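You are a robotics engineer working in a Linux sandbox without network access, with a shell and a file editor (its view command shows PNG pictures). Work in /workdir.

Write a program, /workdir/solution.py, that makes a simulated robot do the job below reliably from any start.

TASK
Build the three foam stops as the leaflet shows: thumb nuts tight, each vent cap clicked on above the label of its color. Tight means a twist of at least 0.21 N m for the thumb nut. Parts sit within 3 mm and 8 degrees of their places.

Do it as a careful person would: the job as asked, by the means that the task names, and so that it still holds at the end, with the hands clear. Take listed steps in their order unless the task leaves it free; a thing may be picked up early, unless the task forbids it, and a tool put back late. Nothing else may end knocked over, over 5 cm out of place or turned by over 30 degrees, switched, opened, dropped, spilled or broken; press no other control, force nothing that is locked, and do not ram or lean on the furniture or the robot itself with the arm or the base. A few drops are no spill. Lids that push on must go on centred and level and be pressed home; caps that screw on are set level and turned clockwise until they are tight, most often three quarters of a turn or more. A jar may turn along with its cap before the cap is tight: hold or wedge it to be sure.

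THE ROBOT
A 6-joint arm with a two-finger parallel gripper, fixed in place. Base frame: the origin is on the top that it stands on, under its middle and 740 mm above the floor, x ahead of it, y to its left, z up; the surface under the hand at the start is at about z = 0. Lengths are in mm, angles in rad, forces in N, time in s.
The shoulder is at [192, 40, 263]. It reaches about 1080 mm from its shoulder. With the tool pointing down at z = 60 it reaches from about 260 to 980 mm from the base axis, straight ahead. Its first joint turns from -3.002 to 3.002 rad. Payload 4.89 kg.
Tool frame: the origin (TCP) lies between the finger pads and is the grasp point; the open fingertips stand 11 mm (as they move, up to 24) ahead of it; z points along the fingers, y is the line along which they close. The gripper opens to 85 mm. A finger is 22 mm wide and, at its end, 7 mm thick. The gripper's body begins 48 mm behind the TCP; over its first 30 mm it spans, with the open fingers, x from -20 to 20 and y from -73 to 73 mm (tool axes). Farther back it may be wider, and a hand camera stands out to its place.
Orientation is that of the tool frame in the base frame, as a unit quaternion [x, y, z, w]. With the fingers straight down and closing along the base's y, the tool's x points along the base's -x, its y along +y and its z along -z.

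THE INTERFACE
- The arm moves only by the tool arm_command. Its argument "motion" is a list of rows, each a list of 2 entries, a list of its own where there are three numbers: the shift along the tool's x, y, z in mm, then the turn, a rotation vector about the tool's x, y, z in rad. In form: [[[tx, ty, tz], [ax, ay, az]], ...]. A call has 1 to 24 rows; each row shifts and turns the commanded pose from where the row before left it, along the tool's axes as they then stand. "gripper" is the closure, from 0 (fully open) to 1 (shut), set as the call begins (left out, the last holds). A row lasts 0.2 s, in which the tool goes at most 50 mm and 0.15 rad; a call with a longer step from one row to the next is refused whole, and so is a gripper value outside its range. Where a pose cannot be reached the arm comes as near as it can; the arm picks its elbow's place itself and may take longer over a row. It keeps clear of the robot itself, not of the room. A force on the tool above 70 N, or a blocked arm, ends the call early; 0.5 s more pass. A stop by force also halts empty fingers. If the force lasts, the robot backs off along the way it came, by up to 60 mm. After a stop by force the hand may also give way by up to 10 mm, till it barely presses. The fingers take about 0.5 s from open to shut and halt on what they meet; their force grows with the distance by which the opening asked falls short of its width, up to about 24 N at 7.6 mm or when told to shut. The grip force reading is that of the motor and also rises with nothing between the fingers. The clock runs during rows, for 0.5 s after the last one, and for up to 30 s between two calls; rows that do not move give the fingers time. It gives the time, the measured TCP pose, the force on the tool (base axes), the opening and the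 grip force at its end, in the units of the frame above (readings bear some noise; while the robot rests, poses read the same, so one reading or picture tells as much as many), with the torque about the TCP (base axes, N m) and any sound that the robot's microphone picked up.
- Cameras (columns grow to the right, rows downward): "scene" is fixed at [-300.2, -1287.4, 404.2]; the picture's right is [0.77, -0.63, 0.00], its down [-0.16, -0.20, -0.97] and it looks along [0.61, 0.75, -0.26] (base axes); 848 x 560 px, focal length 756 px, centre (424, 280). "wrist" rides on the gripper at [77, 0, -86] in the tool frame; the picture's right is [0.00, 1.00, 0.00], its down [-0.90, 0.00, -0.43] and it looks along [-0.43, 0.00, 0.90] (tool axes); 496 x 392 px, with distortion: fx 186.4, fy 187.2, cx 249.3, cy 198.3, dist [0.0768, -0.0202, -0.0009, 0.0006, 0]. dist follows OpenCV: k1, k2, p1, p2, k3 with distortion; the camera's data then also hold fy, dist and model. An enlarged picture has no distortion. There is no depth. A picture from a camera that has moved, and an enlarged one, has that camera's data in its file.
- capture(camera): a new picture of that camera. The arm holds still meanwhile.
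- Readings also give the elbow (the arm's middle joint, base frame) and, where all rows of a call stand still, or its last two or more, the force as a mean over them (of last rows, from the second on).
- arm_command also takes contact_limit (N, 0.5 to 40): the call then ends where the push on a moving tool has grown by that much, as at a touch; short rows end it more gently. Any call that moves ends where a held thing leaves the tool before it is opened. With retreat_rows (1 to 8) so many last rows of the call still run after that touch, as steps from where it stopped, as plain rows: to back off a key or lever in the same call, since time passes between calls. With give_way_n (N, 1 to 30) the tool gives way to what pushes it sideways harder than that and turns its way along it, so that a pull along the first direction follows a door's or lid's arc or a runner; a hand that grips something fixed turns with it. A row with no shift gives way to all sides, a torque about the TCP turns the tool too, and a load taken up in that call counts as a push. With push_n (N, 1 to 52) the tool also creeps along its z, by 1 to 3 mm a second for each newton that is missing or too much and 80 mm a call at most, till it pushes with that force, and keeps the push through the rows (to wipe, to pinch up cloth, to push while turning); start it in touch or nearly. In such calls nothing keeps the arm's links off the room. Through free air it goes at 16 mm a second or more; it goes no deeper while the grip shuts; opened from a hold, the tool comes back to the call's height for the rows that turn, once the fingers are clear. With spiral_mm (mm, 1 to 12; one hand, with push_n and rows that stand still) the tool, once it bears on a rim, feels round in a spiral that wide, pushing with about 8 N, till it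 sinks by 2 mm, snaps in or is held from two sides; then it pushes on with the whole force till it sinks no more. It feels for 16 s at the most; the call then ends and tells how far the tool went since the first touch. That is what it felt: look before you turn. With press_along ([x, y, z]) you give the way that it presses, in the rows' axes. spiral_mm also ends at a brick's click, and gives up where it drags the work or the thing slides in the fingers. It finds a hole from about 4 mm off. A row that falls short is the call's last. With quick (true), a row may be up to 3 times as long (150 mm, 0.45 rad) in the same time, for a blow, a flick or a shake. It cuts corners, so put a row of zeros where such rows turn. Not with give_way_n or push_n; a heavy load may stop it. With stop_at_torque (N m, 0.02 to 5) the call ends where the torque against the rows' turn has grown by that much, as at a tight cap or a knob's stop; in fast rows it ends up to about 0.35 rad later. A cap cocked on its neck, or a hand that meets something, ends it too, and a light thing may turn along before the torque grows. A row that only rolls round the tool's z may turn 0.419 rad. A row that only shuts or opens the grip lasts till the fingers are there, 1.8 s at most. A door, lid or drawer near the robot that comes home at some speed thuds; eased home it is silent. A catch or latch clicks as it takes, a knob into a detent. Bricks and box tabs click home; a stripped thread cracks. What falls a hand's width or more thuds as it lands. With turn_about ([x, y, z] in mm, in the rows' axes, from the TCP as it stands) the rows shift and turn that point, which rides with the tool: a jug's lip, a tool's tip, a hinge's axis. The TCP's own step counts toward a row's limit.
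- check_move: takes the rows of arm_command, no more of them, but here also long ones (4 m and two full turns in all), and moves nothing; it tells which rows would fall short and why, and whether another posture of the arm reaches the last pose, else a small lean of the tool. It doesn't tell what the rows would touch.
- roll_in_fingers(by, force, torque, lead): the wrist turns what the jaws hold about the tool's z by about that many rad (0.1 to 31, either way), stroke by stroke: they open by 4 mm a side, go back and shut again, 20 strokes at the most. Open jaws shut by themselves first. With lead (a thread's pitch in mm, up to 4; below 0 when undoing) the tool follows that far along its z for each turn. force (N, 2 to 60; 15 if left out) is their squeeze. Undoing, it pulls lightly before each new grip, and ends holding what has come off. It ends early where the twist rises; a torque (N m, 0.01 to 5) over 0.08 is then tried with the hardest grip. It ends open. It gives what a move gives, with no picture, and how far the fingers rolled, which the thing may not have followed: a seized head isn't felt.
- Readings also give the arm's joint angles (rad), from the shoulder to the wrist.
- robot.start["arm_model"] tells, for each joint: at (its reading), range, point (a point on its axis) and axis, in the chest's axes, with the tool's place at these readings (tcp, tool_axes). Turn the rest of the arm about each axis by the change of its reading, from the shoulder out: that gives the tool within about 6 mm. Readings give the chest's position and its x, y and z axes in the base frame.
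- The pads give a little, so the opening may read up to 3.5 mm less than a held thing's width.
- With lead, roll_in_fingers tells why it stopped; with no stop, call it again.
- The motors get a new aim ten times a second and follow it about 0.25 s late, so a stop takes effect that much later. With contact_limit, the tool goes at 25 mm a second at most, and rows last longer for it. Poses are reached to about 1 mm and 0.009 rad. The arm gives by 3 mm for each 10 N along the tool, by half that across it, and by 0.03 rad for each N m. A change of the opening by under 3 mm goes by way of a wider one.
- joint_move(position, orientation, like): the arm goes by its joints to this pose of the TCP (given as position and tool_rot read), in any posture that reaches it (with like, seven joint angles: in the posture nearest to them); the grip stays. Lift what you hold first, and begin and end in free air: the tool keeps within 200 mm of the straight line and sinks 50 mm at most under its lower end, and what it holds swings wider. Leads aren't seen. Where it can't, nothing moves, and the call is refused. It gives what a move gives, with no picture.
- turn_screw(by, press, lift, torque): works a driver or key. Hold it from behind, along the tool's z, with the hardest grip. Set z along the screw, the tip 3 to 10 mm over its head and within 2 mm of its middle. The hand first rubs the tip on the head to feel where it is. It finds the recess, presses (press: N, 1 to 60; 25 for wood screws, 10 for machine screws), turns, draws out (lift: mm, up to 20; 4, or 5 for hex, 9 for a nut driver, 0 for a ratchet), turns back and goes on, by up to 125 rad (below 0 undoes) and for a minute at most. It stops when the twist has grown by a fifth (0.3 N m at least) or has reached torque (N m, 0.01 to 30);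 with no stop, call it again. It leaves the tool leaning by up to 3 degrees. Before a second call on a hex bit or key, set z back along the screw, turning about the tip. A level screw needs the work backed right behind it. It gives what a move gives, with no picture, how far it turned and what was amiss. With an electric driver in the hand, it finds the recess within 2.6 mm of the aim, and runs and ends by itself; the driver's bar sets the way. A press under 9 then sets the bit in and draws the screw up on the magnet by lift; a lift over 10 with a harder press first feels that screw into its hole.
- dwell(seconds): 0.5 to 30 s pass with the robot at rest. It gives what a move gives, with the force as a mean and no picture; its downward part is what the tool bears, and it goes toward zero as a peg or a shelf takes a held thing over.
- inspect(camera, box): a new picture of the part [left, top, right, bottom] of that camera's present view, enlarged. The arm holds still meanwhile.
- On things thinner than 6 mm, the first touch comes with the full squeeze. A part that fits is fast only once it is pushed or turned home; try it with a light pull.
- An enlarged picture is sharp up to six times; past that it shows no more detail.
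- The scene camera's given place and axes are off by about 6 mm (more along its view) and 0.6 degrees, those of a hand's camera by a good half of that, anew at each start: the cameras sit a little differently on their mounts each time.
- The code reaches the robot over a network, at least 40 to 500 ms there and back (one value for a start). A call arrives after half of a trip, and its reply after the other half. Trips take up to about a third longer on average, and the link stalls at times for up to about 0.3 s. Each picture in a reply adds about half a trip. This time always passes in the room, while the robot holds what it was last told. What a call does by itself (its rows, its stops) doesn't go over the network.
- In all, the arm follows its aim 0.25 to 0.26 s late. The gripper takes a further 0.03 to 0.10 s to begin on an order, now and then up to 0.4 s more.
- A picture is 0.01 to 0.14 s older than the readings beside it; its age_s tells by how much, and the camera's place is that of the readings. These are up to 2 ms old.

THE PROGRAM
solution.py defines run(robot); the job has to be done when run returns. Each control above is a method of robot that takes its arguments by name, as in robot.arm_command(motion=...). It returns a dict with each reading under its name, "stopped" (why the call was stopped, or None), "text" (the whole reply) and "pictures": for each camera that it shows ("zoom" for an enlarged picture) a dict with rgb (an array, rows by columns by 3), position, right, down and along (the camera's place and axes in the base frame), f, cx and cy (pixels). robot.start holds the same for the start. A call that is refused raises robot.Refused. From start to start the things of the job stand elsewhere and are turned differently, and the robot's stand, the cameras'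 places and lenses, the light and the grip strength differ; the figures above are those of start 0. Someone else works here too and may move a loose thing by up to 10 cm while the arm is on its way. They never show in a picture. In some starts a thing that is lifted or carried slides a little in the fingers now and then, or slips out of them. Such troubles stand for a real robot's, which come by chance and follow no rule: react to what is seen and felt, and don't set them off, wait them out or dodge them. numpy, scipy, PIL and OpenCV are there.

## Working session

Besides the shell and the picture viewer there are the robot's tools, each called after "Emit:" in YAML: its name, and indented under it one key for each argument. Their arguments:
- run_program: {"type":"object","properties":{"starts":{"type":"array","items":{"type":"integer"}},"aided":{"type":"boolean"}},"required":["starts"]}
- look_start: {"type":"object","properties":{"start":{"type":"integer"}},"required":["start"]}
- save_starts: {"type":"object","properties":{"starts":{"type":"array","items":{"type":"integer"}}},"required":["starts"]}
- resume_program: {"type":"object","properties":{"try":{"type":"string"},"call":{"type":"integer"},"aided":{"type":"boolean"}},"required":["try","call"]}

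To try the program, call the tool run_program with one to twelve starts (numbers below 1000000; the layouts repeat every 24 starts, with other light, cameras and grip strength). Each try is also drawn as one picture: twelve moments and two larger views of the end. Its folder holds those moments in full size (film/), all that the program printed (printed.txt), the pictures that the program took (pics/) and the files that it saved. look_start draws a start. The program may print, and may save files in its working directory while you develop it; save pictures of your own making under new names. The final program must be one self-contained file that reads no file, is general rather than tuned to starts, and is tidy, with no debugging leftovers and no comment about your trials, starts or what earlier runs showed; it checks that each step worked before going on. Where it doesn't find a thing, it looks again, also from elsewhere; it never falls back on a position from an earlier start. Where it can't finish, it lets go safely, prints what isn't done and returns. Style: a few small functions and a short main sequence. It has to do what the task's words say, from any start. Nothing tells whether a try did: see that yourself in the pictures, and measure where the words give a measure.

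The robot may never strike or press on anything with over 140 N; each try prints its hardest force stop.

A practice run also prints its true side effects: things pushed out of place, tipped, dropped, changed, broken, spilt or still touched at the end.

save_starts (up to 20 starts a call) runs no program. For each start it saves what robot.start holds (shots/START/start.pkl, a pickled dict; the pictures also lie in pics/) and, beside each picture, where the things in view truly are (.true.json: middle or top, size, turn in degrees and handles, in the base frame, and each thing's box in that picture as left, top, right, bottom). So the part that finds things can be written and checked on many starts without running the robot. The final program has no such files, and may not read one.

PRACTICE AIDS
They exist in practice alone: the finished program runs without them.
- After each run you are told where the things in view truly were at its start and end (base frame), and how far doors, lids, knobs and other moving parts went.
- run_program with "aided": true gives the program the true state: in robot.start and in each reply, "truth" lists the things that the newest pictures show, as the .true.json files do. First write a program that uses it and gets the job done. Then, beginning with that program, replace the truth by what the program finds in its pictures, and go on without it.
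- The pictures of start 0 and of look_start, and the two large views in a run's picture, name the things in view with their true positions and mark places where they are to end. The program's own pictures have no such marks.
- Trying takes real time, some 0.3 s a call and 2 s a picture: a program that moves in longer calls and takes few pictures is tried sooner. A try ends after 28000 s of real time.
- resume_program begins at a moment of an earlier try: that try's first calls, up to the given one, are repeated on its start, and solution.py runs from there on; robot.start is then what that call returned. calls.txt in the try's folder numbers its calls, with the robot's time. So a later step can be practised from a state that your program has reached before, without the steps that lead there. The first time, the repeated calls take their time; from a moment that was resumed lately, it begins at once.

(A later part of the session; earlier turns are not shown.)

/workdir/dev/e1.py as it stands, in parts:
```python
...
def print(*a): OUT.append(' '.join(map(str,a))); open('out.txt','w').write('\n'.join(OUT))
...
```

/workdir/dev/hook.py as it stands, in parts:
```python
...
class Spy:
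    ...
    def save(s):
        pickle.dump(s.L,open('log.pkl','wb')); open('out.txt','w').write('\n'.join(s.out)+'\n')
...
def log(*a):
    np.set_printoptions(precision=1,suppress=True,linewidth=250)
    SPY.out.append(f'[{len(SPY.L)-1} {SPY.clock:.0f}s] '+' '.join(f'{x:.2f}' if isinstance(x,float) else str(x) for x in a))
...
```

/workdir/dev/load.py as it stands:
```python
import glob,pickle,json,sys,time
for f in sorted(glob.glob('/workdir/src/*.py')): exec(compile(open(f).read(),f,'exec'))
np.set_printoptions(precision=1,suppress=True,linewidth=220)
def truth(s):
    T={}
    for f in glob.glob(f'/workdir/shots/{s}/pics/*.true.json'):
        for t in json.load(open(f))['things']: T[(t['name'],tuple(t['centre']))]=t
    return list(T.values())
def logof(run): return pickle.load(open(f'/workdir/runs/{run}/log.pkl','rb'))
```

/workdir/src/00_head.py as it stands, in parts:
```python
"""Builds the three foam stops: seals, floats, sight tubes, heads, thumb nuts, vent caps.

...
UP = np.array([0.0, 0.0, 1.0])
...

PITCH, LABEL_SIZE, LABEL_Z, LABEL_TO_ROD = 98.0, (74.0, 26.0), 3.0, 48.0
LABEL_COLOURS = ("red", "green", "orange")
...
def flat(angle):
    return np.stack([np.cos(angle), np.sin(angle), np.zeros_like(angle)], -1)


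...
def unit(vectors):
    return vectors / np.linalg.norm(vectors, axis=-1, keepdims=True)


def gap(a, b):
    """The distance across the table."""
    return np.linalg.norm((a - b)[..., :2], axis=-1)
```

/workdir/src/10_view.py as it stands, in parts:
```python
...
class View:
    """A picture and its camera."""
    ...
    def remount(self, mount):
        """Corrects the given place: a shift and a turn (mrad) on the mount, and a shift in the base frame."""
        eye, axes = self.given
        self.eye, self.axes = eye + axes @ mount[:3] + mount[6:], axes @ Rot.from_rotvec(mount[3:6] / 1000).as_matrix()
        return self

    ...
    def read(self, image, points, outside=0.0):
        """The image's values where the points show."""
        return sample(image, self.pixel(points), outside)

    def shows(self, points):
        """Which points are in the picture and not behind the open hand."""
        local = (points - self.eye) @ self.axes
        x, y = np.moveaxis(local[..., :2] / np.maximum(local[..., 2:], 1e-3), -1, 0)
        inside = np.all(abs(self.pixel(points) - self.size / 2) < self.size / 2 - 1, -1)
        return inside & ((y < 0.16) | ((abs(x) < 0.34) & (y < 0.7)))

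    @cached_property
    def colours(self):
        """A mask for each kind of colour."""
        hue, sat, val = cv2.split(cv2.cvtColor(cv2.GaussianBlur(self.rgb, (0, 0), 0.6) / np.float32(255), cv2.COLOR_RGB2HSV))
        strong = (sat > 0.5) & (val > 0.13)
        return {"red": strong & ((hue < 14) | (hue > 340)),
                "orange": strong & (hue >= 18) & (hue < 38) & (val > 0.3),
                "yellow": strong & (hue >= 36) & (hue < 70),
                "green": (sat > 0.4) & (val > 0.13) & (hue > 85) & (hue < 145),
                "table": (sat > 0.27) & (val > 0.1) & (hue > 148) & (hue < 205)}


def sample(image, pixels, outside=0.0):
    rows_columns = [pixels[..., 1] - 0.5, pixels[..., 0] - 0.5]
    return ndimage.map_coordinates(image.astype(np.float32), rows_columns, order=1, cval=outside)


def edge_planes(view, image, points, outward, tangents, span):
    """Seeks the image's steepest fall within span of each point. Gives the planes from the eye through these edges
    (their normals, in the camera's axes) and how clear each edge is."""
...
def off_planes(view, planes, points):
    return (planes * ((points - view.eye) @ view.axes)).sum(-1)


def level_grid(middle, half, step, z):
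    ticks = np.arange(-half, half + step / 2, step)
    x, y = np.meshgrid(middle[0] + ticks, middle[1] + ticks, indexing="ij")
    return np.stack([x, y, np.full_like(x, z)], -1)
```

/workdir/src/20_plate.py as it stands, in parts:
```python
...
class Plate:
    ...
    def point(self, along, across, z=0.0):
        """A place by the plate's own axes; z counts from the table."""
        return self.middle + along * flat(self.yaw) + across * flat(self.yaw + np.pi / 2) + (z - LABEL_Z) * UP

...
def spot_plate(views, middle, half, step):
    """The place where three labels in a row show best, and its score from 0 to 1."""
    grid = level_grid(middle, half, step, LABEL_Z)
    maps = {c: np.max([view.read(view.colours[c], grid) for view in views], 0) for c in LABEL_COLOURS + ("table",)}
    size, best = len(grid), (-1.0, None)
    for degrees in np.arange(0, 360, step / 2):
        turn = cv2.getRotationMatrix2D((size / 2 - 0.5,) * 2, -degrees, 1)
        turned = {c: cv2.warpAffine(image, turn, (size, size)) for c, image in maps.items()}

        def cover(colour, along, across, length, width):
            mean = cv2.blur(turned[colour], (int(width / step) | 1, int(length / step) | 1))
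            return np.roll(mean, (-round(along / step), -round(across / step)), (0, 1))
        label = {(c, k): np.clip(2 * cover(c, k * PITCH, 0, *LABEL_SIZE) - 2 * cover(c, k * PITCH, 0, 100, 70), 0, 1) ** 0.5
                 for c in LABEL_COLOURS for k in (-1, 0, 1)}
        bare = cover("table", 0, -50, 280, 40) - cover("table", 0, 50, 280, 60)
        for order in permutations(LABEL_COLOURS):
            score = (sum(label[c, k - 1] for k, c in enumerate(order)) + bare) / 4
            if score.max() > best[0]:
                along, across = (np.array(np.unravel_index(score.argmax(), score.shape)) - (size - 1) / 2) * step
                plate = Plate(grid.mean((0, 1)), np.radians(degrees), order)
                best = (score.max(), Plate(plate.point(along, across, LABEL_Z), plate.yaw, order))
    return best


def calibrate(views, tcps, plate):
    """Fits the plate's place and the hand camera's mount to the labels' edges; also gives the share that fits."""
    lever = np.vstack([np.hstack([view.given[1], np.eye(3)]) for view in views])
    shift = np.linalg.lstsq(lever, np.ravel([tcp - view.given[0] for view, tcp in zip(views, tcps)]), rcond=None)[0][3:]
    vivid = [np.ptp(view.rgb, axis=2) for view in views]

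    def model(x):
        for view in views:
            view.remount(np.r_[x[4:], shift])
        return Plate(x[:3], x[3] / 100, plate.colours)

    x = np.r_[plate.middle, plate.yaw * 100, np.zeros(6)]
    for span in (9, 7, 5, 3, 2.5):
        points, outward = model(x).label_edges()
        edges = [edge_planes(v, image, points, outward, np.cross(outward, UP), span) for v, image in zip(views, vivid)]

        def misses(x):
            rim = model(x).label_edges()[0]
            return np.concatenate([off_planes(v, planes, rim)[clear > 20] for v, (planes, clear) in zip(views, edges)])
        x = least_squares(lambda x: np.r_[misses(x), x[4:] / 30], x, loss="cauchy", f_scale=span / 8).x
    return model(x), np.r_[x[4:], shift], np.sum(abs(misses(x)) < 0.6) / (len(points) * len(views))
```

```bash
cd /workdir && sed -i 's/98.0, (74.0, 26.0), 3.0, 48.0/98.0, (74.0, 26.0), 4.3, 47.0/' src/00_head.py
cat > src/30_parts.py <<'E'


# ---------------------------------------------------------------- the parts

@dataclass(frozen=True)
class Kind:
    name: str
    shade: str              # what sets it off in a picture
    profile: tuple          # the corners of its outline: radius, height
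    rest: float             # its foot over the table, as it lies ready
    seat: float             # its foot over the table, once it is put on
    tips: float             # the fingertips over its foot, as it is held

    @property
    def radius(self):
        return max(radius for radius, _ in self.profile)

    @property
    def height(self):
        return self.profile[-1][1]


SEAL = Kind("seal", "dark", ((25.5, 0), (25.5, 5)), 15, 38, -5)
FLOAT = Kind("float", "yellow", ((11.5, 0), (13.8, 2.5), (13.8, 33.5), (11.5, 36)), 0, 50, 14)
TUBE = Kind("sight tube", "glass", ((23, 0), (23, 80)), 0, 43, 60)
HEAD = Kind("head", "dark", ((19.5, 0), (25.5, 8), (25.5, 22)), 0, 115, 9.5)
NUT = Kind("thumb nut", "yellow", ((7, 0), (14.5, 3), (14.5, 13)), 0, 142.6, 2)
CAPS = {colour: Kind(f"{colour} vent cap", colour, ((8.75, 0), (8.75, 13), (6, 19)), 0, 156.5, 4) for colour in LABEL_COLOURS}


def outline(kind, feet, eye):
    """Points on the silhouettes of parts that stand on these feet, and the outward directions there."""
    eye = (eye - feet)[..., None, :]
    radii, heights = np.array(kind.profile, float).T
    bearing = np.arctan2(eye[..., 1], eye[..., 0])
    out = flat(bearing + np.linspace(-np.pi, np.pi, 24, endpoint=False))
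    slopes = (radii - (out * eye).sum(-1, keepdims=True)) / (eye[..., 2:] - heights)
    corner = slopes.argmax(-1)[..., None]
    levels = np.linspace(*heights[radii == kind.radius][[0, -1]], int(kind.height / 12) + 2)[1:-1].repeat(2)
    side = flat(bearing + np.arccos(np.minimum(kind.radius / gap(eye, 0), 1)) * (-1) ** np.arange(len(levels)))
    points = np.concatenate([radii[corner] * out + heights[corner] * UP, kind.radius * side + levels[:, None] * UP], -2)
    return feet[..., None, :] + points, np.concatenate([unit(out + slopes.max(-1, keepdims=True) * UP), side], -2)


def likeness(view, kind, feet):
    """How much of its silhouette shows at each place, from 0 to 1; NaN where the view can't tell."""
    points, outward = outline(kind, feet, view.eye)
    pixel = np.linalg.norm(feet - view.eye, axis=-1) / view.focal[0]
    step = outward * np.maximum(1.1 * pixel, 1.5)[..., None, None]
    image = view.shades[kind.shade]
    score = np.clip(view.read(image, points - step) - view.read(image, points + step), 0, 1).mean(-1)
    return np.where(view.shows(points).all(-1) & (pixel < 4), score, np.nan)


def spot_parts(views, kind, feet, least):
    """The places among these feet where such a part shows, with their scores, the best first."""
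    rim = 0.8 * kind.radius * flat(np.arange(4) * np.pi / 2) + kind.height * UP
    filled = sum(view.read(view.shades[kind.shade] > FILLED.get(kind.shade, 0.5), feet[:, None] + rim).min(1) > 0.2 for view in views)
    feet = feet[filled >= min(len(views), 2)]
    scores = np.sort(np.nan_to_num([likeness(view, kind, feet) for view in views]), 0)[-min(3, len(views)):].mean(0)
    found = []
    while len(feet) and scores.max() > least:
        found.append((scores.max(), feet[scores.argmax()]))
        scores[gap(feet, found[-1][1]) < 1.8 * kind.radius] = 0
    return found
E
python - <<'E'
import re
p='/workdir/src/10_view.py'; s=open(p).read()
a=s.index('    @cached_property'); b=s.index('def sample')
s=s[:a]+'''    @cached_property
    def shades(self):
        """For each shade an image that steps up by about one onto such a thing."""
        rgb = cv2.GaussianBlur(self.rgb, (0, 0), 0.6) / np.float32(255)
        hue, sat, val = cv2.split(cv2.cvtColor(rgb, cv2.COLOR_RGB2HSV))
        strong, table = (sat > 0.5) & (val > 0.13), (sat > 0.27) & (val > 0.1) & (hue > 148) & (hue < 205)
        usual = np.median(val[table]) if table.any() else 0.4
        grey = (rgb[..., 0] + 0.02) / (rgb[..., 1] + 0.02)
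        clear = (grey < 1.08) & (val > 0.6 * usual) & ((sat < 0.3) | table)
        return {"red": strong & ((hue < 14) | (hue > 340)),
                "orange": strong & (hue >= 18) & (hue < 38) & (val > 0.3),
                "yellow": strong & (hue >= 36) & (hue < 70),
                "green": (sat > 0.4) & (val > 0.13) & (hue > 85) & (hue < 145),
                "table": table,
                "dark": np.log(usual / np.maximum(val, 0.04)) / 0.6,
                "glass": np.where(clear, (grey - np.median(grey[table | ~table.any()])) / 0.08, 0)}


'''+s[b:]
open(p,'w').write(s)
E
sed -i 's/view.colours\[c\]/view.shades[c]/' src/20_plate.py
sed -i 's/^def outline/FILLED = {}\n\n\ndef outline/' src/30_parts.py
cat >> dev/load.py <<'E'
KN={'chamber seal':SEAL,'float':FLOAT,'sight tube':TUBE,'chamber head':HEAD,'thumb nut':NUT,**{k.name:k for k in CAPS.values()}}
def tourdata(s,run=None):
    L=logof(run or f'008_start{s}'); m,y,c,mount=pickle.load(open(f'/workdir/dev/cal_{s}.pkl','rb'))
    W=[View(r['pictures']['wrist']).remount(mount) for n,k,r in L if n=='capture'][1:]
    return L,Plate(m,y,c),mount,W
E
cat > dev/t_det.py <<'E'
exec(open('/workdir/dev/load.py').read())
for s in (0,6,7,10):
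    L,pl,mount,W=tourdata(s); T=truth(s)
    a,b=np.meshgrid(np.arange(-560,561,2.5),np.arange(-240,420,2.5)); a=a.ravel();b=b.ravel()
    keep=~((abs(a)<150)&(b>-15)&(b<92)); G=pl.point(a[keep,None],b[keep,None])
    print('start',s)
    for n,k in KN.items():
        t0=time.time(); F=spot_parts(W,k,G+k.rest*UP,0.25); out=[]
        for sc,f in F[:6]:
            d=min([gap(f,np.array(t['centre'])) for t in T if t['name']==n]+[999])
            out.append('%.2f:%s'%(sc,'%.1f'%d if d<15 else '(%d,%d)'%((f-pl.middle)@flat(pl.yaw),(f-pl.middle)@flat(pl.yaw+np.pi/2))))
        print('  %-16s %.1fs'%(n,time.time()-t0),'  '.join(out))
E
python dev/t_det.py
```

```text
start 0
  chamber seal     4.1s 1.00:2.2  1.00:2.1  0.98:(314,22)  0.93:(192,117)  0.47:(-400,-15)  0.37:(-352,-20)
  float            0.8s 1.00:1.6  0.99:1.6  0.88:1.5  0.66:(-437,104)  0.51:(105,-34)  0.45:(202,177)
  sight tube       8.4s 1.00:3.2  0.99:1.0  0.49:(-190,327)  0.46:(25,-14)  0.41:(210,112)  0.41:(-147,324)
  chamber head     3.9s 0.99:1.1  0.96:2.0  0.81:(375,162)  0.74:(305,162)  0.47:(-367,-17)  0.46:(-415,-15)
  thumb nut        0.9s 0.87:(355,337)  0.84:1.7  0.79:(59,195)  0.78:1.6  0.70:(-462,114)  0.70:(-77,182)
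  red vent cap     0.9s 1.00:(-77,272)
  green vent cap   0.9s 0.99:1.7
  orange vent cap  0.9s 0.99:1.3  0.64:(307,165)  0.52:(377,162)  0.40:(397,135)  0.38:(407,162)  0.37:(337,162)
start 6
  chamber seal     3.8s 1.00:0.6  1.00:0.6  1.00:0.9  0.98:(317,77)  0.61:(452,145)  0.59:(412,347)
  float            0.9s 0.99:1.5  0.99:0.7  0.96:0.8
  sight tube       8.6s 1.00:3.6  1.00:2.3  1.00:1.2  0.55:(-189,327)  0.48:(-147,327)  0.44:(-57,327)
  chamber head     4.1s 1.00:2.4  0.95:(257,222)  0.91:(187,230)  0.89:(117,237)  0.66:0.8  0.65:1.1
  thumb nut        1.2s 0.93:0.4  0.85:1.6  0.82:(180,-79)  0.77:(-227,27)  0.77:(-214,209)  0.67:(122,-59)
  red vent cap     0.8s 1.00:(-332,150)
  green vent cap   1.0s 0.55:2.7
  orange vent cap  1.0s 0.99:0.6  0.75:(260,222)  0.72:(152,232)  0.69:(189,232)  0.67:(110,240)  0.66:(220,225)
start 7
  chamber seal     1.7s 1.00:1.2  0.99:1.0  0.98:1.4  0.95:(227,-50)  0.89:(225,-150)  0.88:(325,47)
  float            0.8s 1.00:0.5  0.98:1.4  0.97:0.2  0.32:(205,62)
  sight tube       10.7s 1.00:2.8  1.00:2.8  0.98:1.3  0.46:(159,325)  0.45:(-192,327)  0.42:(-112,325)
  chamber head     1.9s 0.96:0.6  0.94:1.6  0.93:1.2  0.88:(275,215)  0.87:(205,230)  0.86:(137,247)
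  thumb nut        0.8s 0.80:(47,225)  0.78:0.8  0.74:(-267,190)  0.71:(-59,-127)  0.71:(90,-110)  0.34:(-455,112)
  red vent cap     0.7s 0.99:(-160,-62)
  green vent cap   0.7s 1.00:1.1
  orange vent cap  0.8s 0.98:1.4  0.69:(172,242)  0.68:(240,225)  0.65:(280,215)  0.65:(142,247)  0.53:(212,229)
start 10
  chamber seal     4.5s 1.00:1.1  1.00:0.6  1.00:0.6  0.93:(114,-159)  0.91:(297,-17)  0.55:(420,50)
  float            1.1s 1.00:2.0  1.00:0.8  1.00:2.0
  sight tube       7.6s 1.00:1.4  1.00:2.3  0.46:(-149,327)  0.45:(187,327)  0.41:(-192,330)  0.39:(142,325)
  chamber head     4.5s 0.98:1.6  0.95:(317,202)  0.94:2.1  0.93:(387,195)  0.92:(247,210)  0.51:4.4
  thumb nut        0.9s 0.90:0.5  0.87:1.3  0.86:(135,182)  0.81:(-327,70)  0.79:(-262,172)  0.77:(-357,209)
  red vent cap     1.0s 1.00:(-65,-29)
  green vent cap   1.1s 0.98:2.1
  orange vent cap  1.0s 1.00:2.4  0.64:(282,209)  0.63:(255,210)  0.61:(352,202)  0.60:(322,205)  0.53:(392,195)
```

```bash
cd /workdir && cat > dev/t2.py <<'E'
exec(open('/workdir/dev/load.py').read())
from PIL import Image
rows=[]
for s,n,P in ((0,'sight tube',(152,-265)),(0,'sight tube',(458,-177)),(10,'sight tube',(791,473)),(10,'chamber head',(200,-163)),(10,'chamber head',(268,204)),(6,'chamber head',(819,-320)),(6,'green vent cap',(359,386)),(0,'thumb nut',(351,-713)),(7,'thumb nut',(1079,266))):
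    L,pl,mount,W=tourdata(s); k=KN[n]; f=np.array([*P,0.]); row=[]
    print(s,n,P,np.array([likeness(v,k,f[None])[0] for v in W])*100)
    for v in W+[W[-1]]*(8-len(W)):
        c=v.pixel(f+k.height/2*UP); M=np.float32([[2.5,0,64-2.5*c[0]],[0,2.5,64-2.5*c[1]]])
        a=cv2.warpAffine(v.rgb,M,(128,128)); sh=cv2.warpAffine(np.clip(v.shades[k.shade].astype(np.float32)*80+60,0,255).astype(np.uint8),M,(128,128))
        row+= [np.clip(a*1.5,0,255).astype(np.uint8),np.dstack([sh]*3)]
    rows.append(np.hstack(row))
Image.fromarray(np.vstack(rows)).save('dev/m1.png')
E
python dev/t2.py
```

```text
0 sight tube (152, -265) [100.  100.  100.    nan   nan  78.2  96.1 100. ]
0 sight tube (458, -177) [ nan  nan  nan  nan  nan  nan 100.  nan]
10 sight tube (791, 473) [ nan  nan  nan  nan  nan 98.7  nan  nan]
10 chamber head (200, -163) [nan nan nan 99. nan nan nan nan]
10 chamber head (268, 204) [ nan 98.  97.9  nan 73.2  nan  nan 98.3]
6 chamber head (819, -320) [  nan  97.8   nan 100.    nan   nan   nan   nan]
6 green vent cap (359, 386) [ nan  nan  nan  nan  nan  nan 98.5 66.9]
0 thumb nut (351, -713) [82.4 67.7 73.9 69.5 86.1 41.9 71.3 92.9]
7 thumb nut (1079, 266) [ nan 53.1  nan 31.  37.   nan  nan  nan]
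```

View /workdir/dev/m1.png

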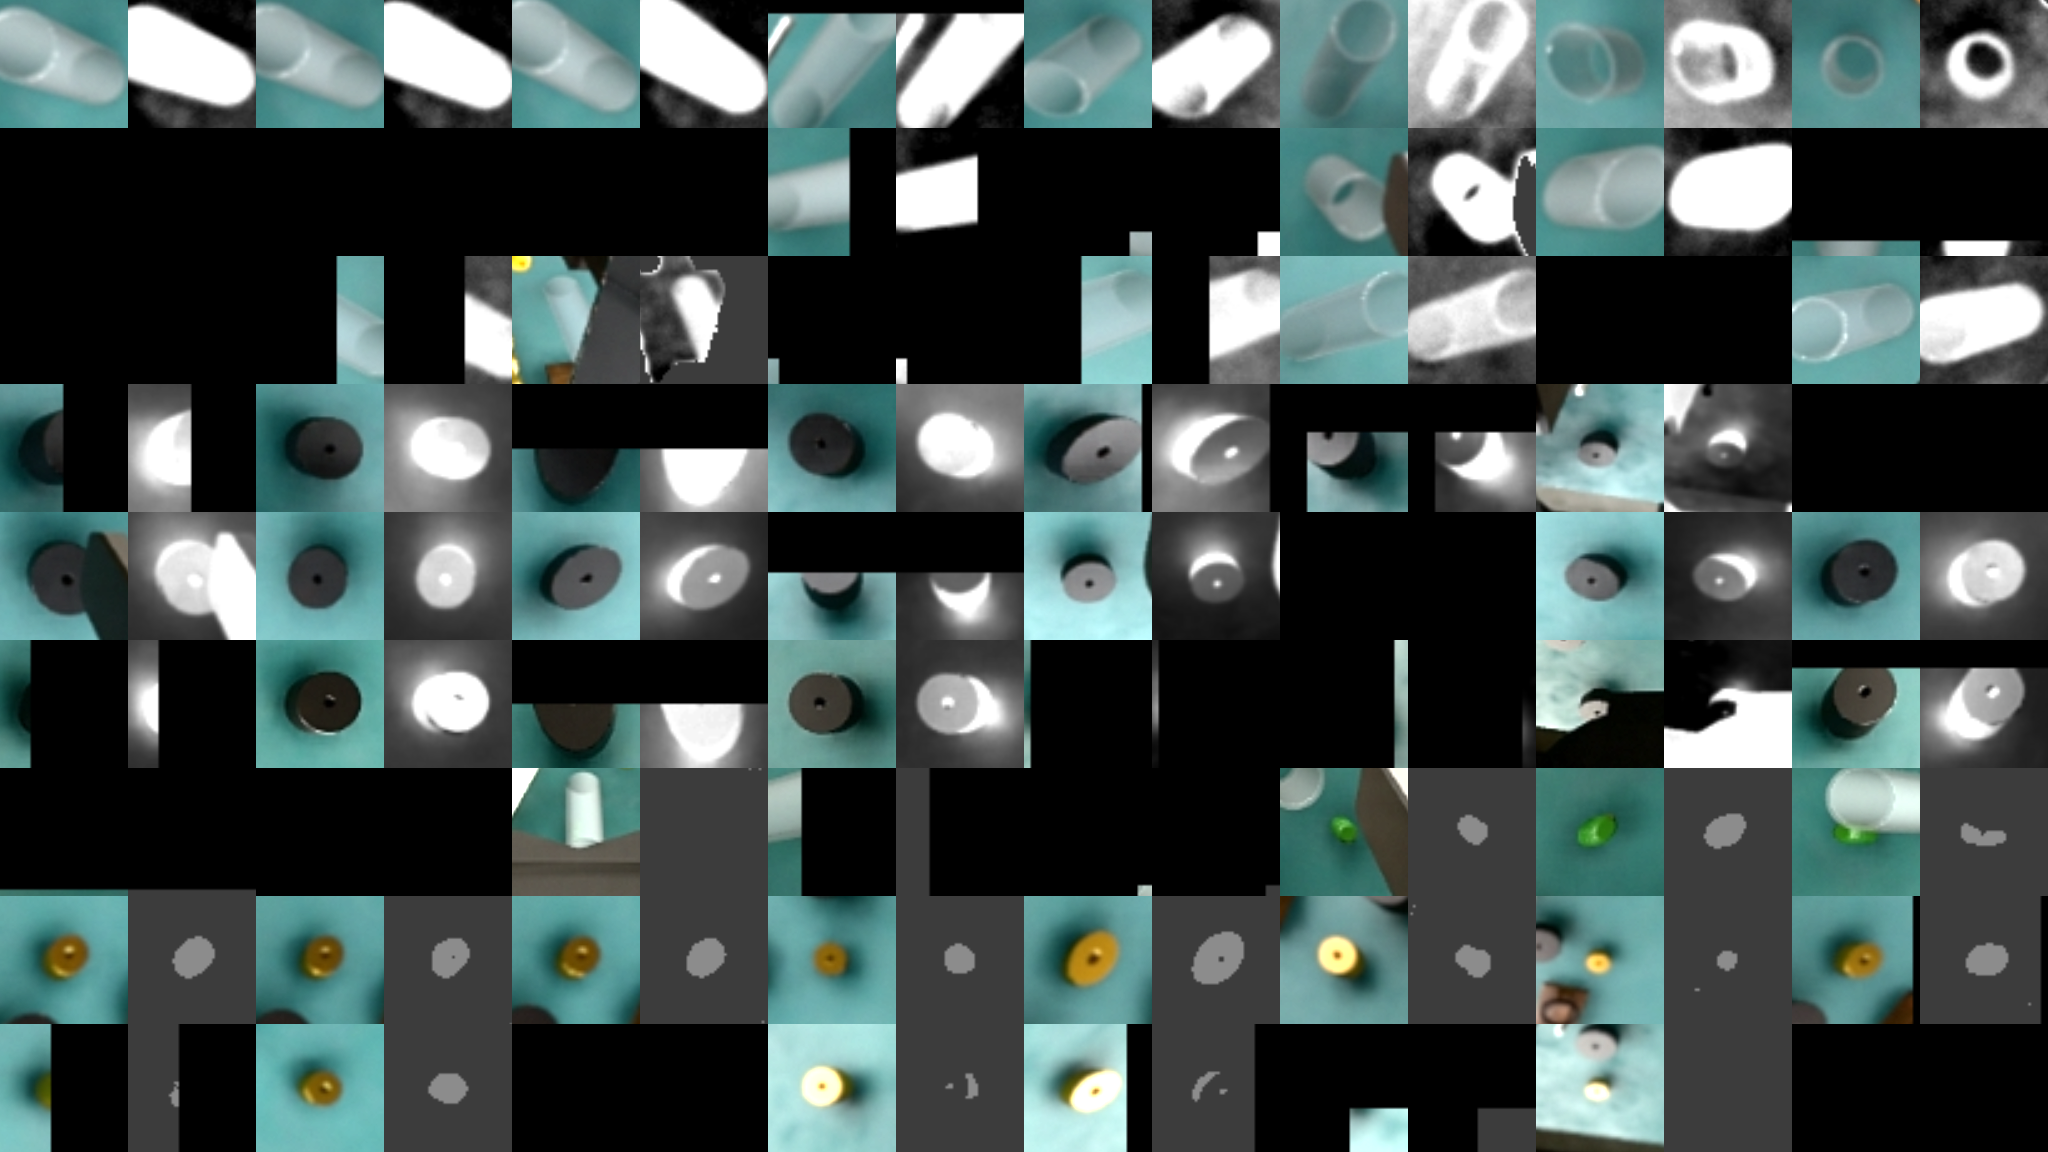

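```bash
cd /workdir && python - <<'E'
p='/workdir/src/10_view.py'; s=open(p).read()
a=s.index('    @cached_property'); b=s.index('def level_grid')
s=s[:a]+'''    @cached_property
    def shades(self):
        """For each shade, an image that steps up by about one onto a thing of that shade."""
        rgb = cv2.GaussianBlur(self.rgb / np.float32(255), (0, 0), 0.6)
        hue, sat, val = cv2.split(cv2.cvtColor(rgb, cv2.COLOR_RGB2HSV))
        warmth = np.log((rgb[..., 0] + 0.02) / (rgb[..., 1] + 0.02))
        strong, table = (sat > 0.5) & (val > 0.13), (sat > 0.27) & (val > 0.1) & (hue > 148) & (hue < 205)
        usual_val, usual_warmth = (np.median(image[table | ~table.any()]) for image in (val, warmth))
        clear = (warmth < 0.08) & (val > 0.6 * usual_val) & ((sat < 0.3) | table)
        return {"table": table,
                "red": strong & ((hue < 14) | (hue > 340)),
                "orange": strong & (hue >= 18) & (hue < 38) & (val > 0.3),
                "yellow": (strong | (val > 0.85)) & (hue >= 34) & (hue < 80),
                "green": (sat > 0.4) & (val > 0.13) & (hue > 85) & (hue < 145),
                "black": np.clip(1.6 - abs(warmth - 0.05) / 0.25, 0, 1.2) * (val < 1.5 * usual_val),
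                "glass": np.maximum((warmth - usual_warmth) / 0.11, -0.5) * clear}


def sample(image, pixels, outside=0.0):
    rows_columns = [pixels[..., 1] - 0.5, pixels[..., 0] - 0.5]
    return ndimage.map_coordinates(image.astype(np.float32), rows_columns, order=1, cval=outside)


def find_edges(view, image, points, outward, span):
    """Where the image falls most steeply within the span of each point, and by how much it falls there."""
    offsets = np.linspace(-span, span, 41)
    profiles = view.read(image, points[:, None] + outward[:, None] * offsets[:, None], np.nan)
    fall = np.nan_to_num(-ndimage.gaussian_filter1d(profiles, 1.5, axis=1, order=1))
    peak = fall.argmax(1)[:, None]
    weights = np.maximum(fall - 0.5 * fall.max(1, keepdims=True), 0) * (abs(np.arange(41) - peak) < 10) + 1e-12
    clear = (fall * (abs(offsets - offsets[peak]) < 1.6)).sum(1) * (abs(peak[:, 0] - 20) < 19)
    return points + outward * ((weights * offsets).sum(1) / weights.sum(1))[:, None], clear


'''+s[b:]
open(p,'w').write(s)
p='/workdir/src/20_plate.py'; s=open(p).read()
s=s.replace('''        edges = [edge_planes(v, image, points, outward, np.cross(outward, UP), span) for v, image in zip(views, vivid)]
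''','''        edges = []
        for view, image in zip(views, vivid):
            found, clear = find_edges(view, image, points, outward, span)
            edges.append((view, unit(np.cross(found - view.eye, np.cross(outward, UP))) @ view.axes, clear > 20))
''').replace('''np.concatenate([off_planes(v, planes, rim)[clear > 20] for v, (planes, clear) in zip(views, edges)])''','''np.concatenate([(planes * ((rim - view.eye) @ view.axes)).sum(1)[clear] for view, planes, clear in edges])''')
open(p,'w').write(s)
p='/workdir/src/30_parts.py'; s=open(p).read()
s=s.replace('FILLED = {}\n\n\n','').replace('"dark"','"black"')
a=s.index('def likeness')
s=s[:a]+'''def filling(view, kind, feet, share):
    """How much a ring on top, at this share of the part's radius, has the part's shade."""
    ring = share * kind.radius * flat(np.arange(6) * np.pi / 3) + kind.height * UP
    return np.clip(view.read(view.shades[kind.shade], feet[..., None, :] + ring), 0, 1).mean(-1)


def likeness(view, kind, feet):
    """How well such a part shows at each place, from 0 to 1; NaN where the view can't tell."""
    points, outward = outline(kind, feet, view.eye)
    pixel = np.linalg.norm(feet - view.eye, axis=-1) / view.focal[0]
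    step = outward * np.maximum(1.1 * pixel, 1.5)[..., None, None]
    image = view.shades[kind.shade]
    score = np.clip(view.read(image, points - step) - view.read(image, points + step), 0, 1).mean(-1)
    if kind in (SEAL, HEAD):
        score *= abs(filling(view, kind, feet, 0.5) - (kind == SEAL))
    return np.where(view.shows(points).all(-1) & (pixel < 4.2), score, np.nan)


def spot_parts(views, kind, feet):
    """The places near these feet where such a part shows, with their scores, the best first."""
    def rate(feet):
        best = -np.sort([-likeness(view, kind, feet) for view in views], 0)[:3]
        return np.nansum(best, 0) / (np.isfinite(best).sum(0) * 0.9 + 0.1 * len(best))

    feet = feet[sum(filling(view, kind, feet, 0.85) > 0.6 for view in views) >= 1 + len(views) // 6]
    scores, found = rate(feet), []
    while len(found) < 8 and scores.max(initial=0) > 0.35:
        near = level_grid(feet[scores.argmax()], 3, 1, feet[0, 2]).reshape(-1, 3)
        fine = rate(near)
        found.append((fine.max(), near[fine > fine.max() - 0.02].mean(0)))
        scores[gap(feet, found[-1][1]) < 1.8 * kind.radius] = 0
    return sorted(found, key=lambda pair: -pair[0])


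def fit_part(view, kind, foot):
    """Shifts the part across the table till its silhouette fits; also gives the share of it that does."""
    for span in (7, 4, 2.5):
        points, outward = outline(kind, foot, view.eye)
        found, clear = find_edges(view, view.shades[kind.shade], points, outward, span)
        ways, offsets = outward[clear > 0.4, :2], ((found - points) * outward).sum(1)[clear > 0.4]
        fit = least_squares(lambda shift: np.r_[ways @ shift - offsets, shift / 20], [0, 0], loss="cauchy", f_scale=span / 5)
        foot = foot + [*fit.x, 0]
    return foot, np.sum(abs(fit.fun[:-2]) < 1) / len(points)
'''
open(p,'w').write(s)
E
sed -i 's/2\.5),np.arange(-240,420,2.5)/4.),np.arange(-240,420,4.)/; s/G+k.rest\*UP,0.25/G+k.rest*UP/' dev/t_det.py
python dev/t_det.py
cat > dev/t_fit.py <<'E'
exec(open('/workdir/dev/load.py').read())
import re
for s in (0,6,7,10):
    L,pl,mount,W=tourdata(s); T=truth(s)
    for l in open(f'runs/008_start{s}/out.txt'):
        m=re.match(r'\[(\d+) .*hover ([a-z ]+) \[([^\]]*)\]',l)
        if not m: continue
        v=View(L[int(m[1])][2]['pictures']['zoom']).remount(mount); k=KN[m[2]]; P=np.array(m[3].split(),float); P[2]=k.rest
        f,sh=fit_part(v,k,P+[2,-2,0]); pts,out=outline(k,f,v.eye); fd,cl=find_edges(v,v.shades[k.shade],pts,out,2.5)
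        print(s,'%-16s'%m[2],(f-P)[:2],'%.2f %.2f'%(sh,likeness(v,k,f[None])[0]),' '.join('%2d'%round(10*x) if c>.4 else ' .' for x,c in zip(((fd-pts)*out).sum(1),cl)))
E
python dev/t_fit.py | sort -k2,3 -s
```

```text
start 0
  chamber seal     3.1s 0.46:2.6  0.42:2.6  0.41:(-407,87)
  float            0.8s 1.00:0.5  1.00:1.1  0.86:1.0  0.65:(-436,105)  0.54:(105,-33)  0.47:(201,177)
  sight tube       6.5s 1.00:1.5  1.00:0.5  0.83:2.2  0.48:(-189,326)  0.45:(160,325)  0.44:(27,-15)
  chamber head     2.7s 0.62:4.5  0.59:1.1  0.51:6.6  0.51:(-283,4)  0.47:(-326,302)  0.39:(-236,-5)
  thumb nut        1.0s 0.97:(356,338)  0.94:0.1  0.89:0.5  0.77:(60,194)  0.74:(-520,112)  0.72:(-465,115)
  red vent cap     0.8s 1.00:(-77,273)
  green vent cap   0.8s 1.00:0.9
  orange vent cap  0.9s 1.00:1.0  0.84:(311,167)  0.66:(378,167)  0.46:(411,162)  0.42:(342,149)  0.42:(403,132)
start 6
  chamber seal     2.8s 0.73:2.2  0.59:1.6  0.57:2.3
  float            1.0s 1.00:0.5  1.00:0.5  0.99:0.4
  sight tube       6.0s 1.00:2.0  1.00:2.5  0.99:1.5  0.53:(-189,328)  0.48:(-149,327)  0.44:(141,327)
  chamber head     2.9s 0.62:1.6  0.58:1.6  0.49:2.1  0.42:(-292,286)  0.37:(-308,7)
  thumb nut        0.9s 0.96:0.3  0.91:1.2  0.91:(180,-80)  0.78:(-228,26)  0.77:(-215,211)  0.72:(122,-61)
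  red vent cap     0.6s 1.00:(-333,150)
  green vent cap   0.6s 0.81:1.0
  orange vent cap  0.7s 1.00:1.1  0.79:(260,224)  0.73:(221,225)  0.72:(152,232)  0.71:(191,232)  0.66:(109,240)
start 7
  chamber seal     1.1s 0.62:2.7  0.56:1.6  0.48:1.0
  float            0.9s 1.00:0.9  1.00:0.3  0.99:0.4  0.46:(-196,324)  0.42:(-73,362)  0.40:(60,323)
  sight tube       5.5s 1.00:1.8  1.00:1.9  0.99:0.6  0.44:(160,325)  0.43:(-87,324)  0.43:(-190,327)
  chamber head     1.1s 0.53:0.2  0.53:2.7  0.46:8.3  0.36:(-331,272)
  thumb nut        0.8s 0.94:0.4  0.84:1.2  0.82:(46,225)  0.82:(90,-110)  0.75:(-518,113)  0.74:(-269,188)
  red vent cap     0.4s 1.00:(-161,-62)
  green vent cap   0.4s 1.00:1.1
  orange vent cap  0.5s 1.00:0.5  0.70:(141,249)  0.69:(240,223)  0.69:(172,242)  0.68:(282,215)  0.59:(213,232)
start 10
  chamber seal     1.9s 0.61:1.8  0.53:1.3  0.47:2.0
  float            1.0s 1.00:1.7  1.00:1.0  1.00:0.7  0.36:(-177,324)
  sight tube       4.5s 1.00:0.2  1.00:0.6  0.82:0.6  0.46:(189,329)  0.44:(-150,327)  0.41:(-88,325)
  chamber head     2.3s 0.54:(-503,189)  0.50:2.8  0.43:2.8  0.40:5.1  0.35:(-151,151)
  thumb nut        1.0s 0.93:0.4  0.93:(136,182)  0.92:0.1  0.81:(-327,69)  0.80:(-260,173)  0.80:(-357,209)
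  red vent cap     0.6s 0.99:(-65,-29)
  green vent cap   0.7s 1.00:1.2
  orange vent cap  0.9s 1.00:1.2  0.72:(326,206)  0.67:(284,209)  0.66:(394,197)  0.65:(253,212)  0.63:(353,203)
0 chamber head     [-0.6  1.2] 0.65 0.65  1  0 -1 -1 -3 -3 -5 -5  .  .  .  .  .  .  .  .  . -4 -4 -3 -2 -1  0  1 -6 -9
6 chamber head     [-1.2  1. ] 0.65 0.65 -1  0  0 -1 -1 -3 -3 -6  .  .  .  .  .  .  .  .  . -7 -5 -2 -1  0  0 -1 -8 -10
7 chamber head     [-0.7  0.1] 0.62 0.65  1  1 -1 -2 -3 -4 -7 -7  .  .  .  .  .  .  .  . -22 -5 -4 -4 -2  0 -1  1 -8 -12
0 chamber seal     [0.1 0.1] 0.83 0.74  . -1  . -8 -8 -6 -6 -3 -4  0 -3 -1 -2 -1 -1 -1 -3 -2 -7 -6 -8 -10 -12 -13
6 chamber seal     [-0.4 -0. ] 0.92 0.91 -7 -6  .  . -6 -5 -5 -3 -3 -3 -4 -3 -3 -1 -1 -1 -2 -3 -3 -3 -4 -5 -5 -5
7 chamber seal     [-0.5 -0.1] 0.96 0.97  0  . -6 -6 -5 -4 -3 -4  0 -1 -1 -1 -1 -1 -1 -1 -3 -3 -5 -6 -9 -9 -9  6
10 chamber seal     [-0.3 -0.7] 1.00 0.97 -7 -7 -5 -6 -4 -3 -1 -2  0 -2 -1 -4 -3 -2 -2 -4 -8 -10 -8 -9 -9  . -8  .
10 float            [ 0.3 -0.5] 1.00 1.00  1 -1 -1  0  0  1  1  1  1  1  0 -1 -1 -2 -4 -2  2  3  1  1  0  0  0  1  3  3  2  2  4  2
7 float            [-0.2 -0.2] 1.00 1.00 -1 -1  0  0 -2 -1 -1  1  2 -2 -1 -3 -5 -2 -3 -1  1  0  1  0  0  0 -1  0  2  2  2  2  1  3
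0 float            [-0.9  0.8] 1.00 1.00  2  1  1 -1  1  0  3  4  2  1  1  0  0 -1 -1  1  2  3  1  1  2  2  2  3  3  5  3  4  2  3
6 float            [-0.9  0.3] 1.00 1.00 -1  0  1  1  1  1  1  1  0 -1  0  0  0  2  2  3  1 -1 -1  4  4  3  1  0 -1  1 -2  1  1  1
0 green vent cap   [-1.  -0.5] 1.00 1.00  3  3  3  2  0  1  2  4  4  0  4  4  4  3  2  2  0  1  2  4  7  9  3  3  1  1
6 green vent cap   [-0.7  0.1] 0.85 1.00  8 10 12 12  8  8  4  2  2  2  1  2  2  3  2  3  3  3  3  7  9 12 12  8  2  3
7 green vent cap   [0.7 0.7] 1.00 1.00  2  2  4  2  2  3  3  3 -2  3  4  5  4  4  2  2  2  0  2  4  6  7  8  2  1  5
6 orange vent cap  [0.2 0.7] 1.00 1.00  2  2  3  3  5  5  5 -3 -2  2  9  9  8  7  6  6  4  1  0  1  2  3  4  2  1  6
10 orange vent cap  [ 1.  -0.3] 0.96 1.00  9  9 10 10 10  7  3  3  2  3  3  2  3  2  2  2  3  3  4  5  8  8 11 10  4  2
0 sight tube       [-0.6 -0.2] 1.00 1.00  2  1  1  1  0  0 -1  0  3  2  1  1  0  1  0  1  0  3  2  3  2  2  2  1 -1  2  0  1  0  1  1  2  0  1  1  1
6 sight tube       [-0.7  1. ] 1.00 1.00  0  0 -1  0  0  0  1  1 -1 -1 -1 -1 -2 -1  0  1  2  1  1  1  0  0  0  0  2  0  1  0  1  2  0  2  0  2 -1  3
7 sight tube       [-0.1  0.1] 1.00 1.00  0  1  1  0  0  0  0  0  3  2  0  0 -1 -1  0  0  0  2  2  2  2  1  0  1  1  2  1  2  1  1  1  1  1  1  0  0
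10 sight tube       [ 0.  -0.1] 1.00 1.00  1  0  0  0 -1  0  0  2  1  1  0 -1 -1  0  0  1  2  0  0  1  1  1  1  1  1  1  1  1  1  1  1  1  0  0  0  1
0 thumb nut        [-1.3  0.6] 0.58 0.66  0  0 -2 -2 -3 -3 -5 -13 -20  .  .  . -23 -18 -16  . -20 -12 -2 -2 -3 -1  1 -1 -6 -7
6 thumb nut        [-0.8  0.6] 0.69 0.81 -1 -1 -3 -4 -5 -7 -6 -17  .  .  . -19 -12 -12 -11 -10 -7 -5 -4 -3  0 -1 -2 -2 -3 -9
7 thumb nut        [-2.  -0.9] 0.58 0.65  1  0  0 -2 -2 -3 -6 -14 -21  .  .  . -21  . -19 -17 -20 -13 -4 -3 -2 -1  1  0 -8 -9
```

```bash
cd /workdir && cat > dev/t2.py <<'E'
exec(open('/workdir/dev/load.py').read())
import re
from PIL import Image
tiles=[]
for s in (0,6,7,10):
    L,pl,mount,W=tourdata(s); T=truth(s)
    for l in open(f'runs/008_start{s}/out.txt'):
        m=re.match(r'\[(\d+) .*hover ([a-z ]+) \[([^\]]*)\]',l)
        if not m or m[2] not in ('chamber head','thumb nut','chamber seal') or (s in (7,10) and 'seal' in m[2]): continue
        v=View(L[int(m[1])][2]['pictures']['zoom']).remount(mount); k=KN[m[2]]; P=np.array(m[3].split(),float); P[2]=k.rest
        f,sh=fit_part(v,k,P); pts,out=outline(k,f,v.eye)
        im=(255*(v.rgb/255)**0.5).astype(np.uint8); sh=np.dstack([np.clip(v.shades[k.shade]*200,0,255).astype(np.uint8)]*3)
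        for p in v.pixel(pts):
            for i in (im,sh): cv2.circle(i,tuple(int(x) for x in p),2,(255,0,0),-1)
        c=v.pixel(f+k.height/2*UP); M=np.float32([[1.2,0,170-1.2*c[0]],[0,1.2,170-1.2*c[1]]])
        tiles.append(np.vstack([cv2.warpAffine(i,M,(340,340)) for i in (im,sh)]))
Image.fromarray(np.vstack([np.hstack(tiles[:4]),np.hstack(tiles[4:8])])).save('dev/m1.png')
E
python dev/t2.py
```

```text
(no output)
```

View /workdir/dev/m1.png

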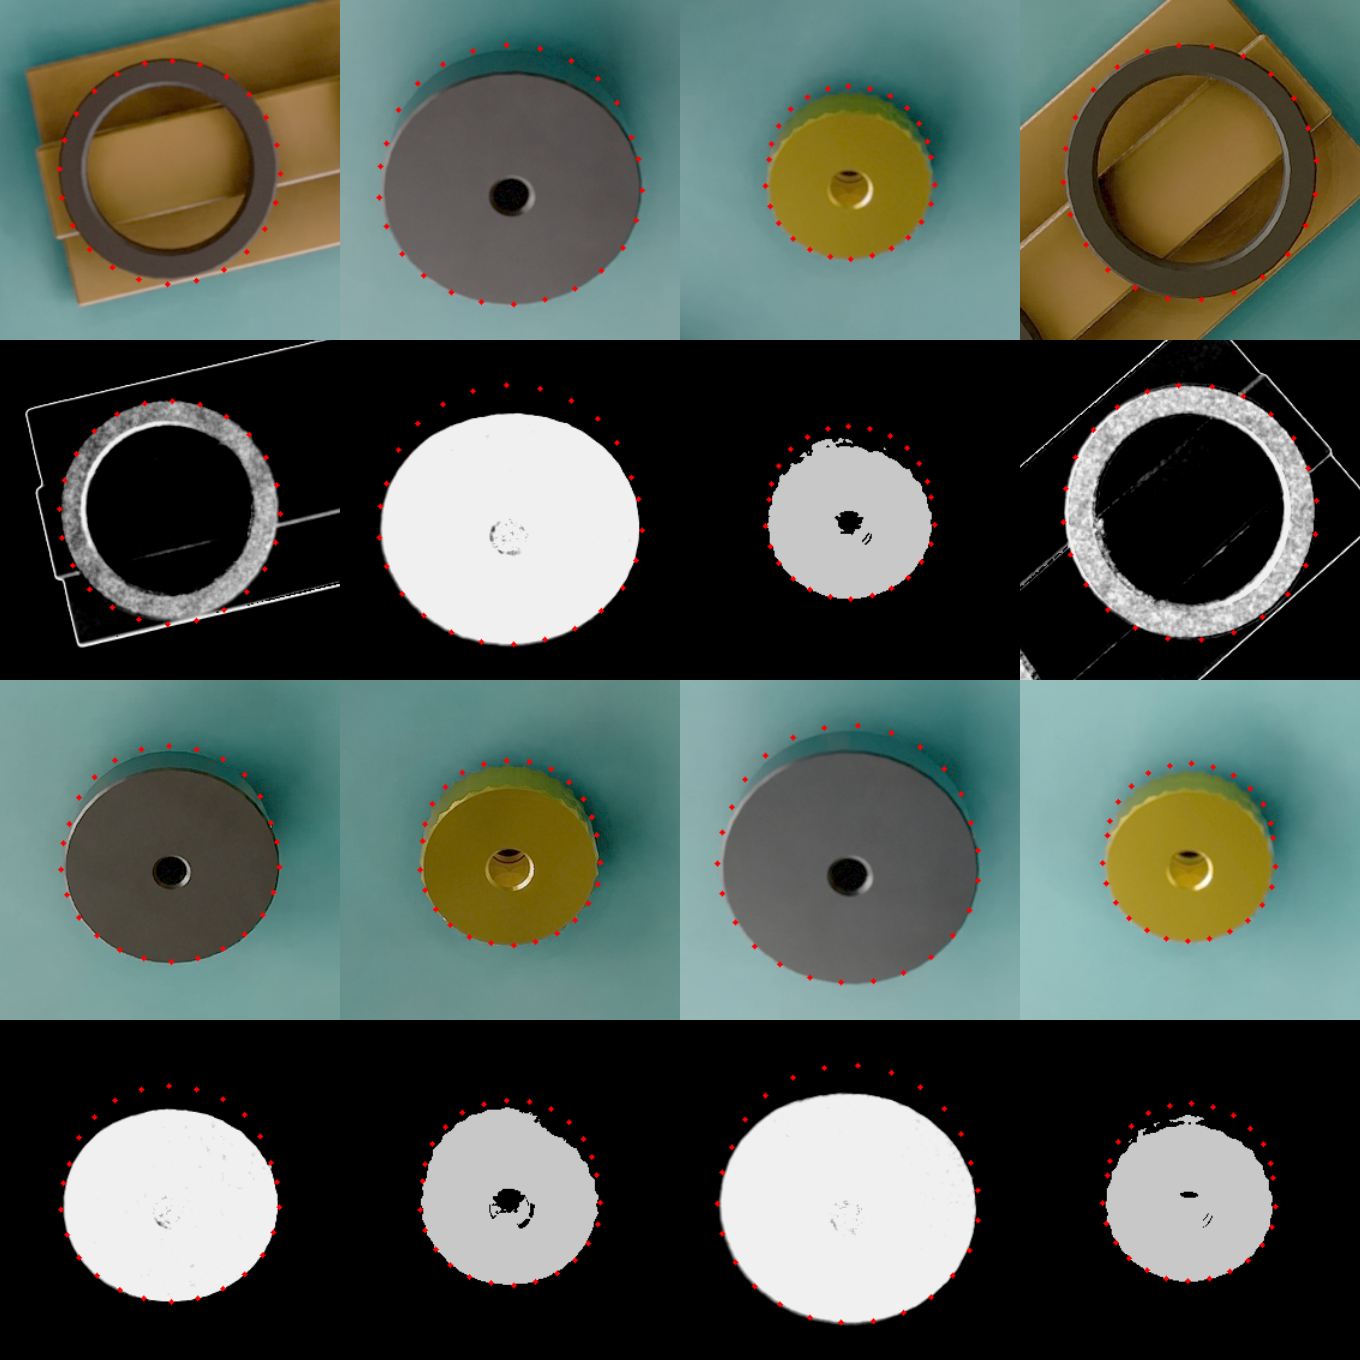

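```bash
cd /workdir && python - <<'E'
p='/workdir/src/10_view.py'; s=open(p).read()
s=s.replace('''                "yellow": (strong | (val > 0.85)) & (hue >= 34) & (hue < 80),
''','''                "yellow": (strong | (val > 0.85)) & (hue >= 34) & (hue < 80),
                "brass": (strong | (val > 0.85)) & (hue >= 32) & (hue < 62),
                "dark": np.log(usual_val / np.maximum(val, 0.04)) / 0.5,
''').replace('''"black": np.clip(1.6 - abs(warmth - 0.05) / 0.25, 0, 1.2) * (val < 1.5 * usual_val)''','''"grey": np.clip(2 - abs(warmth - 0.05) / 0.2, 0, 1.2) * (val < 1.5 * usual_val)''')
open(p,'w').write(s)
p='/workdir/src/30_parts.py'; s=open(p).read()
s=s.replace('''"black", ((25.5, 0), (25.5, 5))''','''"dark", ((24.8, 0), (25.3, 2.5), (24.8, 5))''').replace('''"black", ((19.5, 0), (25.5, 8), (25.5, 22))''','''"grey", ((25.2, 22),)''').replace('''"yellow", ((7, 0), (14.5, 3), (14.5, 13))''','''"brass", ((14.2, 13),)''').replace('((8.75, 0), (8.75, 13), (6, 19))','((9, 0), (9, 14), (6.5, 19))').replace('((11.5, 0), (13.8, 2.5), (13.8, 33.5), (11.5, 36))','((11.5, 0), (14, 2.5), (14, 33.5), (11.5, 36))')
open(p,'w').write(s)
E
python dev/t_det.py | grep -v -e cap -e float -e tube; python dev/t_fit.py | sort -k2,3 -s | grep -v -e tube -e float
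```

```text
start 0
  chamber seal     3.0s 0.66:3.9  0.55:3.3  0.54:3.3  0.39:(189,119)
  chamber head     2.0s 1.00:1.8  0.99:2.7  0.68:0.8  0.60:(-283,4)  0.58:(-353,-21)  0.45:(-323,300)
  thumb nut        0.6s 1.00:2.3  0.99:(352,335)  0.94:1.2  0.91:(-517,111)  0.79:(-456,111)  0.71:(53,192)
start 6
  chamber seal     2.5s 0.57:4.6  0.44:4.9  0.40:(312,82)
  chamber head     2.0s 0.99:1.4  0.91:2.8  0.91:1.9  0.44:(-291,286)  0.38:(547,-123)  0.36:(-308,7)
  thumb nut        0.8s 0.99:(180,-79)  0.98:1.6  0.97:1.0  0.71:(-207,210)  0.70:(123,-58)  0.67:(-228,28)
start 7
  chamber seal     1.4s 0.51:4.9  0.39:3.4
  chamber head     1.2s 0.97:2.1  0.91:0.5  0.90:1.6  0.38:(-329,270)
  thumb nut        0.7s 0.99:2.1  0.97:(90,-110)  0.94:3.0  0.83:(-516,111)  0.75:(-456,112)  0.68:(-260,187)
start 10
  chamber seal     2.1s 0.45:4.5  0.42:4.4
  chamber head     1.8s 0.95:1.7  0.87:1.7  0.78:1.9  0.51:(-496,184)  0.42:(124,344)  0.38:(-150,150)
  thumb nut        0.8s 0.99:1.3  0.99:(135,182)  0.98:1.4  0.79:(-456,113)  0.71:(-516,112)  0.68:(-259,174)
0 chamber head     [-0.7  0.8] 1.00 1.00  0  0 -1 -1 -1  0 -1  0 -1  1  0 -2 -2 -2  0  1  0  0 -1 -1 -1 -1 -1  0  0  0
6 chamber head     [-0.6  0.7] 1.00 1.00 -4 -2 -2 -2 -1 -1  0  0  0 -1 -2 -3 -3 -4 -1 -1  0 -2 -2 -1  0  0 -2 -3 -1  0
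7 chamber head     [ 0.  -0.1] 1.00 1.00 -1 -1 -2 -3 -2 -1 -1 -1 -2 -1 -3 -3 -5 -4 -1  0  0 -1 -2 -3 -3 -2 -3 -2 -1  0
0 chamber seal     [0.9 0.5] 0.96 0.35  0  1  0  1  2  2  1  1  2  .  3  2  1  1  0  1  0  2  1  2  2  2  1  1
6 chamber seal     [-0.4  0.5] 1.00 0.29  2  1  0  1  0  1  0  2  1  2  1  3  2  2 -1  0  0  2  1  2  1  3 -1  2
7 chamber seal     [-0.7  0.4] 0.96 0.38  1  0  0  0  1  1  1  2  2  3  1  1  0  0  0  0  .  1  2  2  2  1  1  1
10 chamber seal     [ 0.1 -0.6] 1.00 0.37  0  1  1  2  2  3  2  2  0  2  0  3  2 -1  2  1  2  3  2  3  2  1  0  1
0 green vent cap   [-1.2 -0.4] 1.00 1.00  0 -1 -2 -3 -2 -3  0  1  0 -3  1  1  0 -1 -2 -2 -3 -3 -1  1  2  3 -2  0 -3 -1
6 green vent cap   [-0.5  0.3] 1.00 1.00  1  3  3  3  2  3  1  1  2  2  2  2  3  4  2  3  1  1  0  2  2  3  4  2  2  1
7 green vent cap   [0.6 0.6] 1.00 1.00 -1 -1 -1 -2 -3 -1 -1  0 -9  0  1  1  1  0 -1 -1 -2 -4 -1  1  1  2  3 -1 -2  3
6 orange vent cap  [-0.3  0.7] 1.00 1.00  2  0  0  0  2  0  1 -8 -8 -3  2  2  1  2  1  1  0  0 -2 -1  1  1  2  0 -1  2
10 orange vent cap  [ 1.2 -0.2] 1.00 1.00  3  3  2  3  2  2  0  0  1  2  2  2  3  2  2  1  1  1  2  1  1  0  2  3  1  1
0 thumb nut        [-1.3  0.3] 1.00 1.00  0  0  0  0 -1  0 -2 -3 -1  1  0 -3 -3  1  1  0 -1 -1 -2 -2 -2 -1  0 -1 -1 -1
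6 thumb nut        [-0.5  0.3] 1.00 1.00  0  0 -1 -1 -1 -1 -1  0  0 -1 -5 -1 -1 -1 -1  0  3  0 -4 -3 -1 -1 -2 -1 -3 -1
7 thumb nut        [-1.5 -0.9] 1.00 1.00 -1 -1 -1 -2 -1 -2 -3 -4 -4  0 -3 -3 -2  0  0 -2 -2 -2 -2 -4 -4 -2 -2 -2 -2 -4
```

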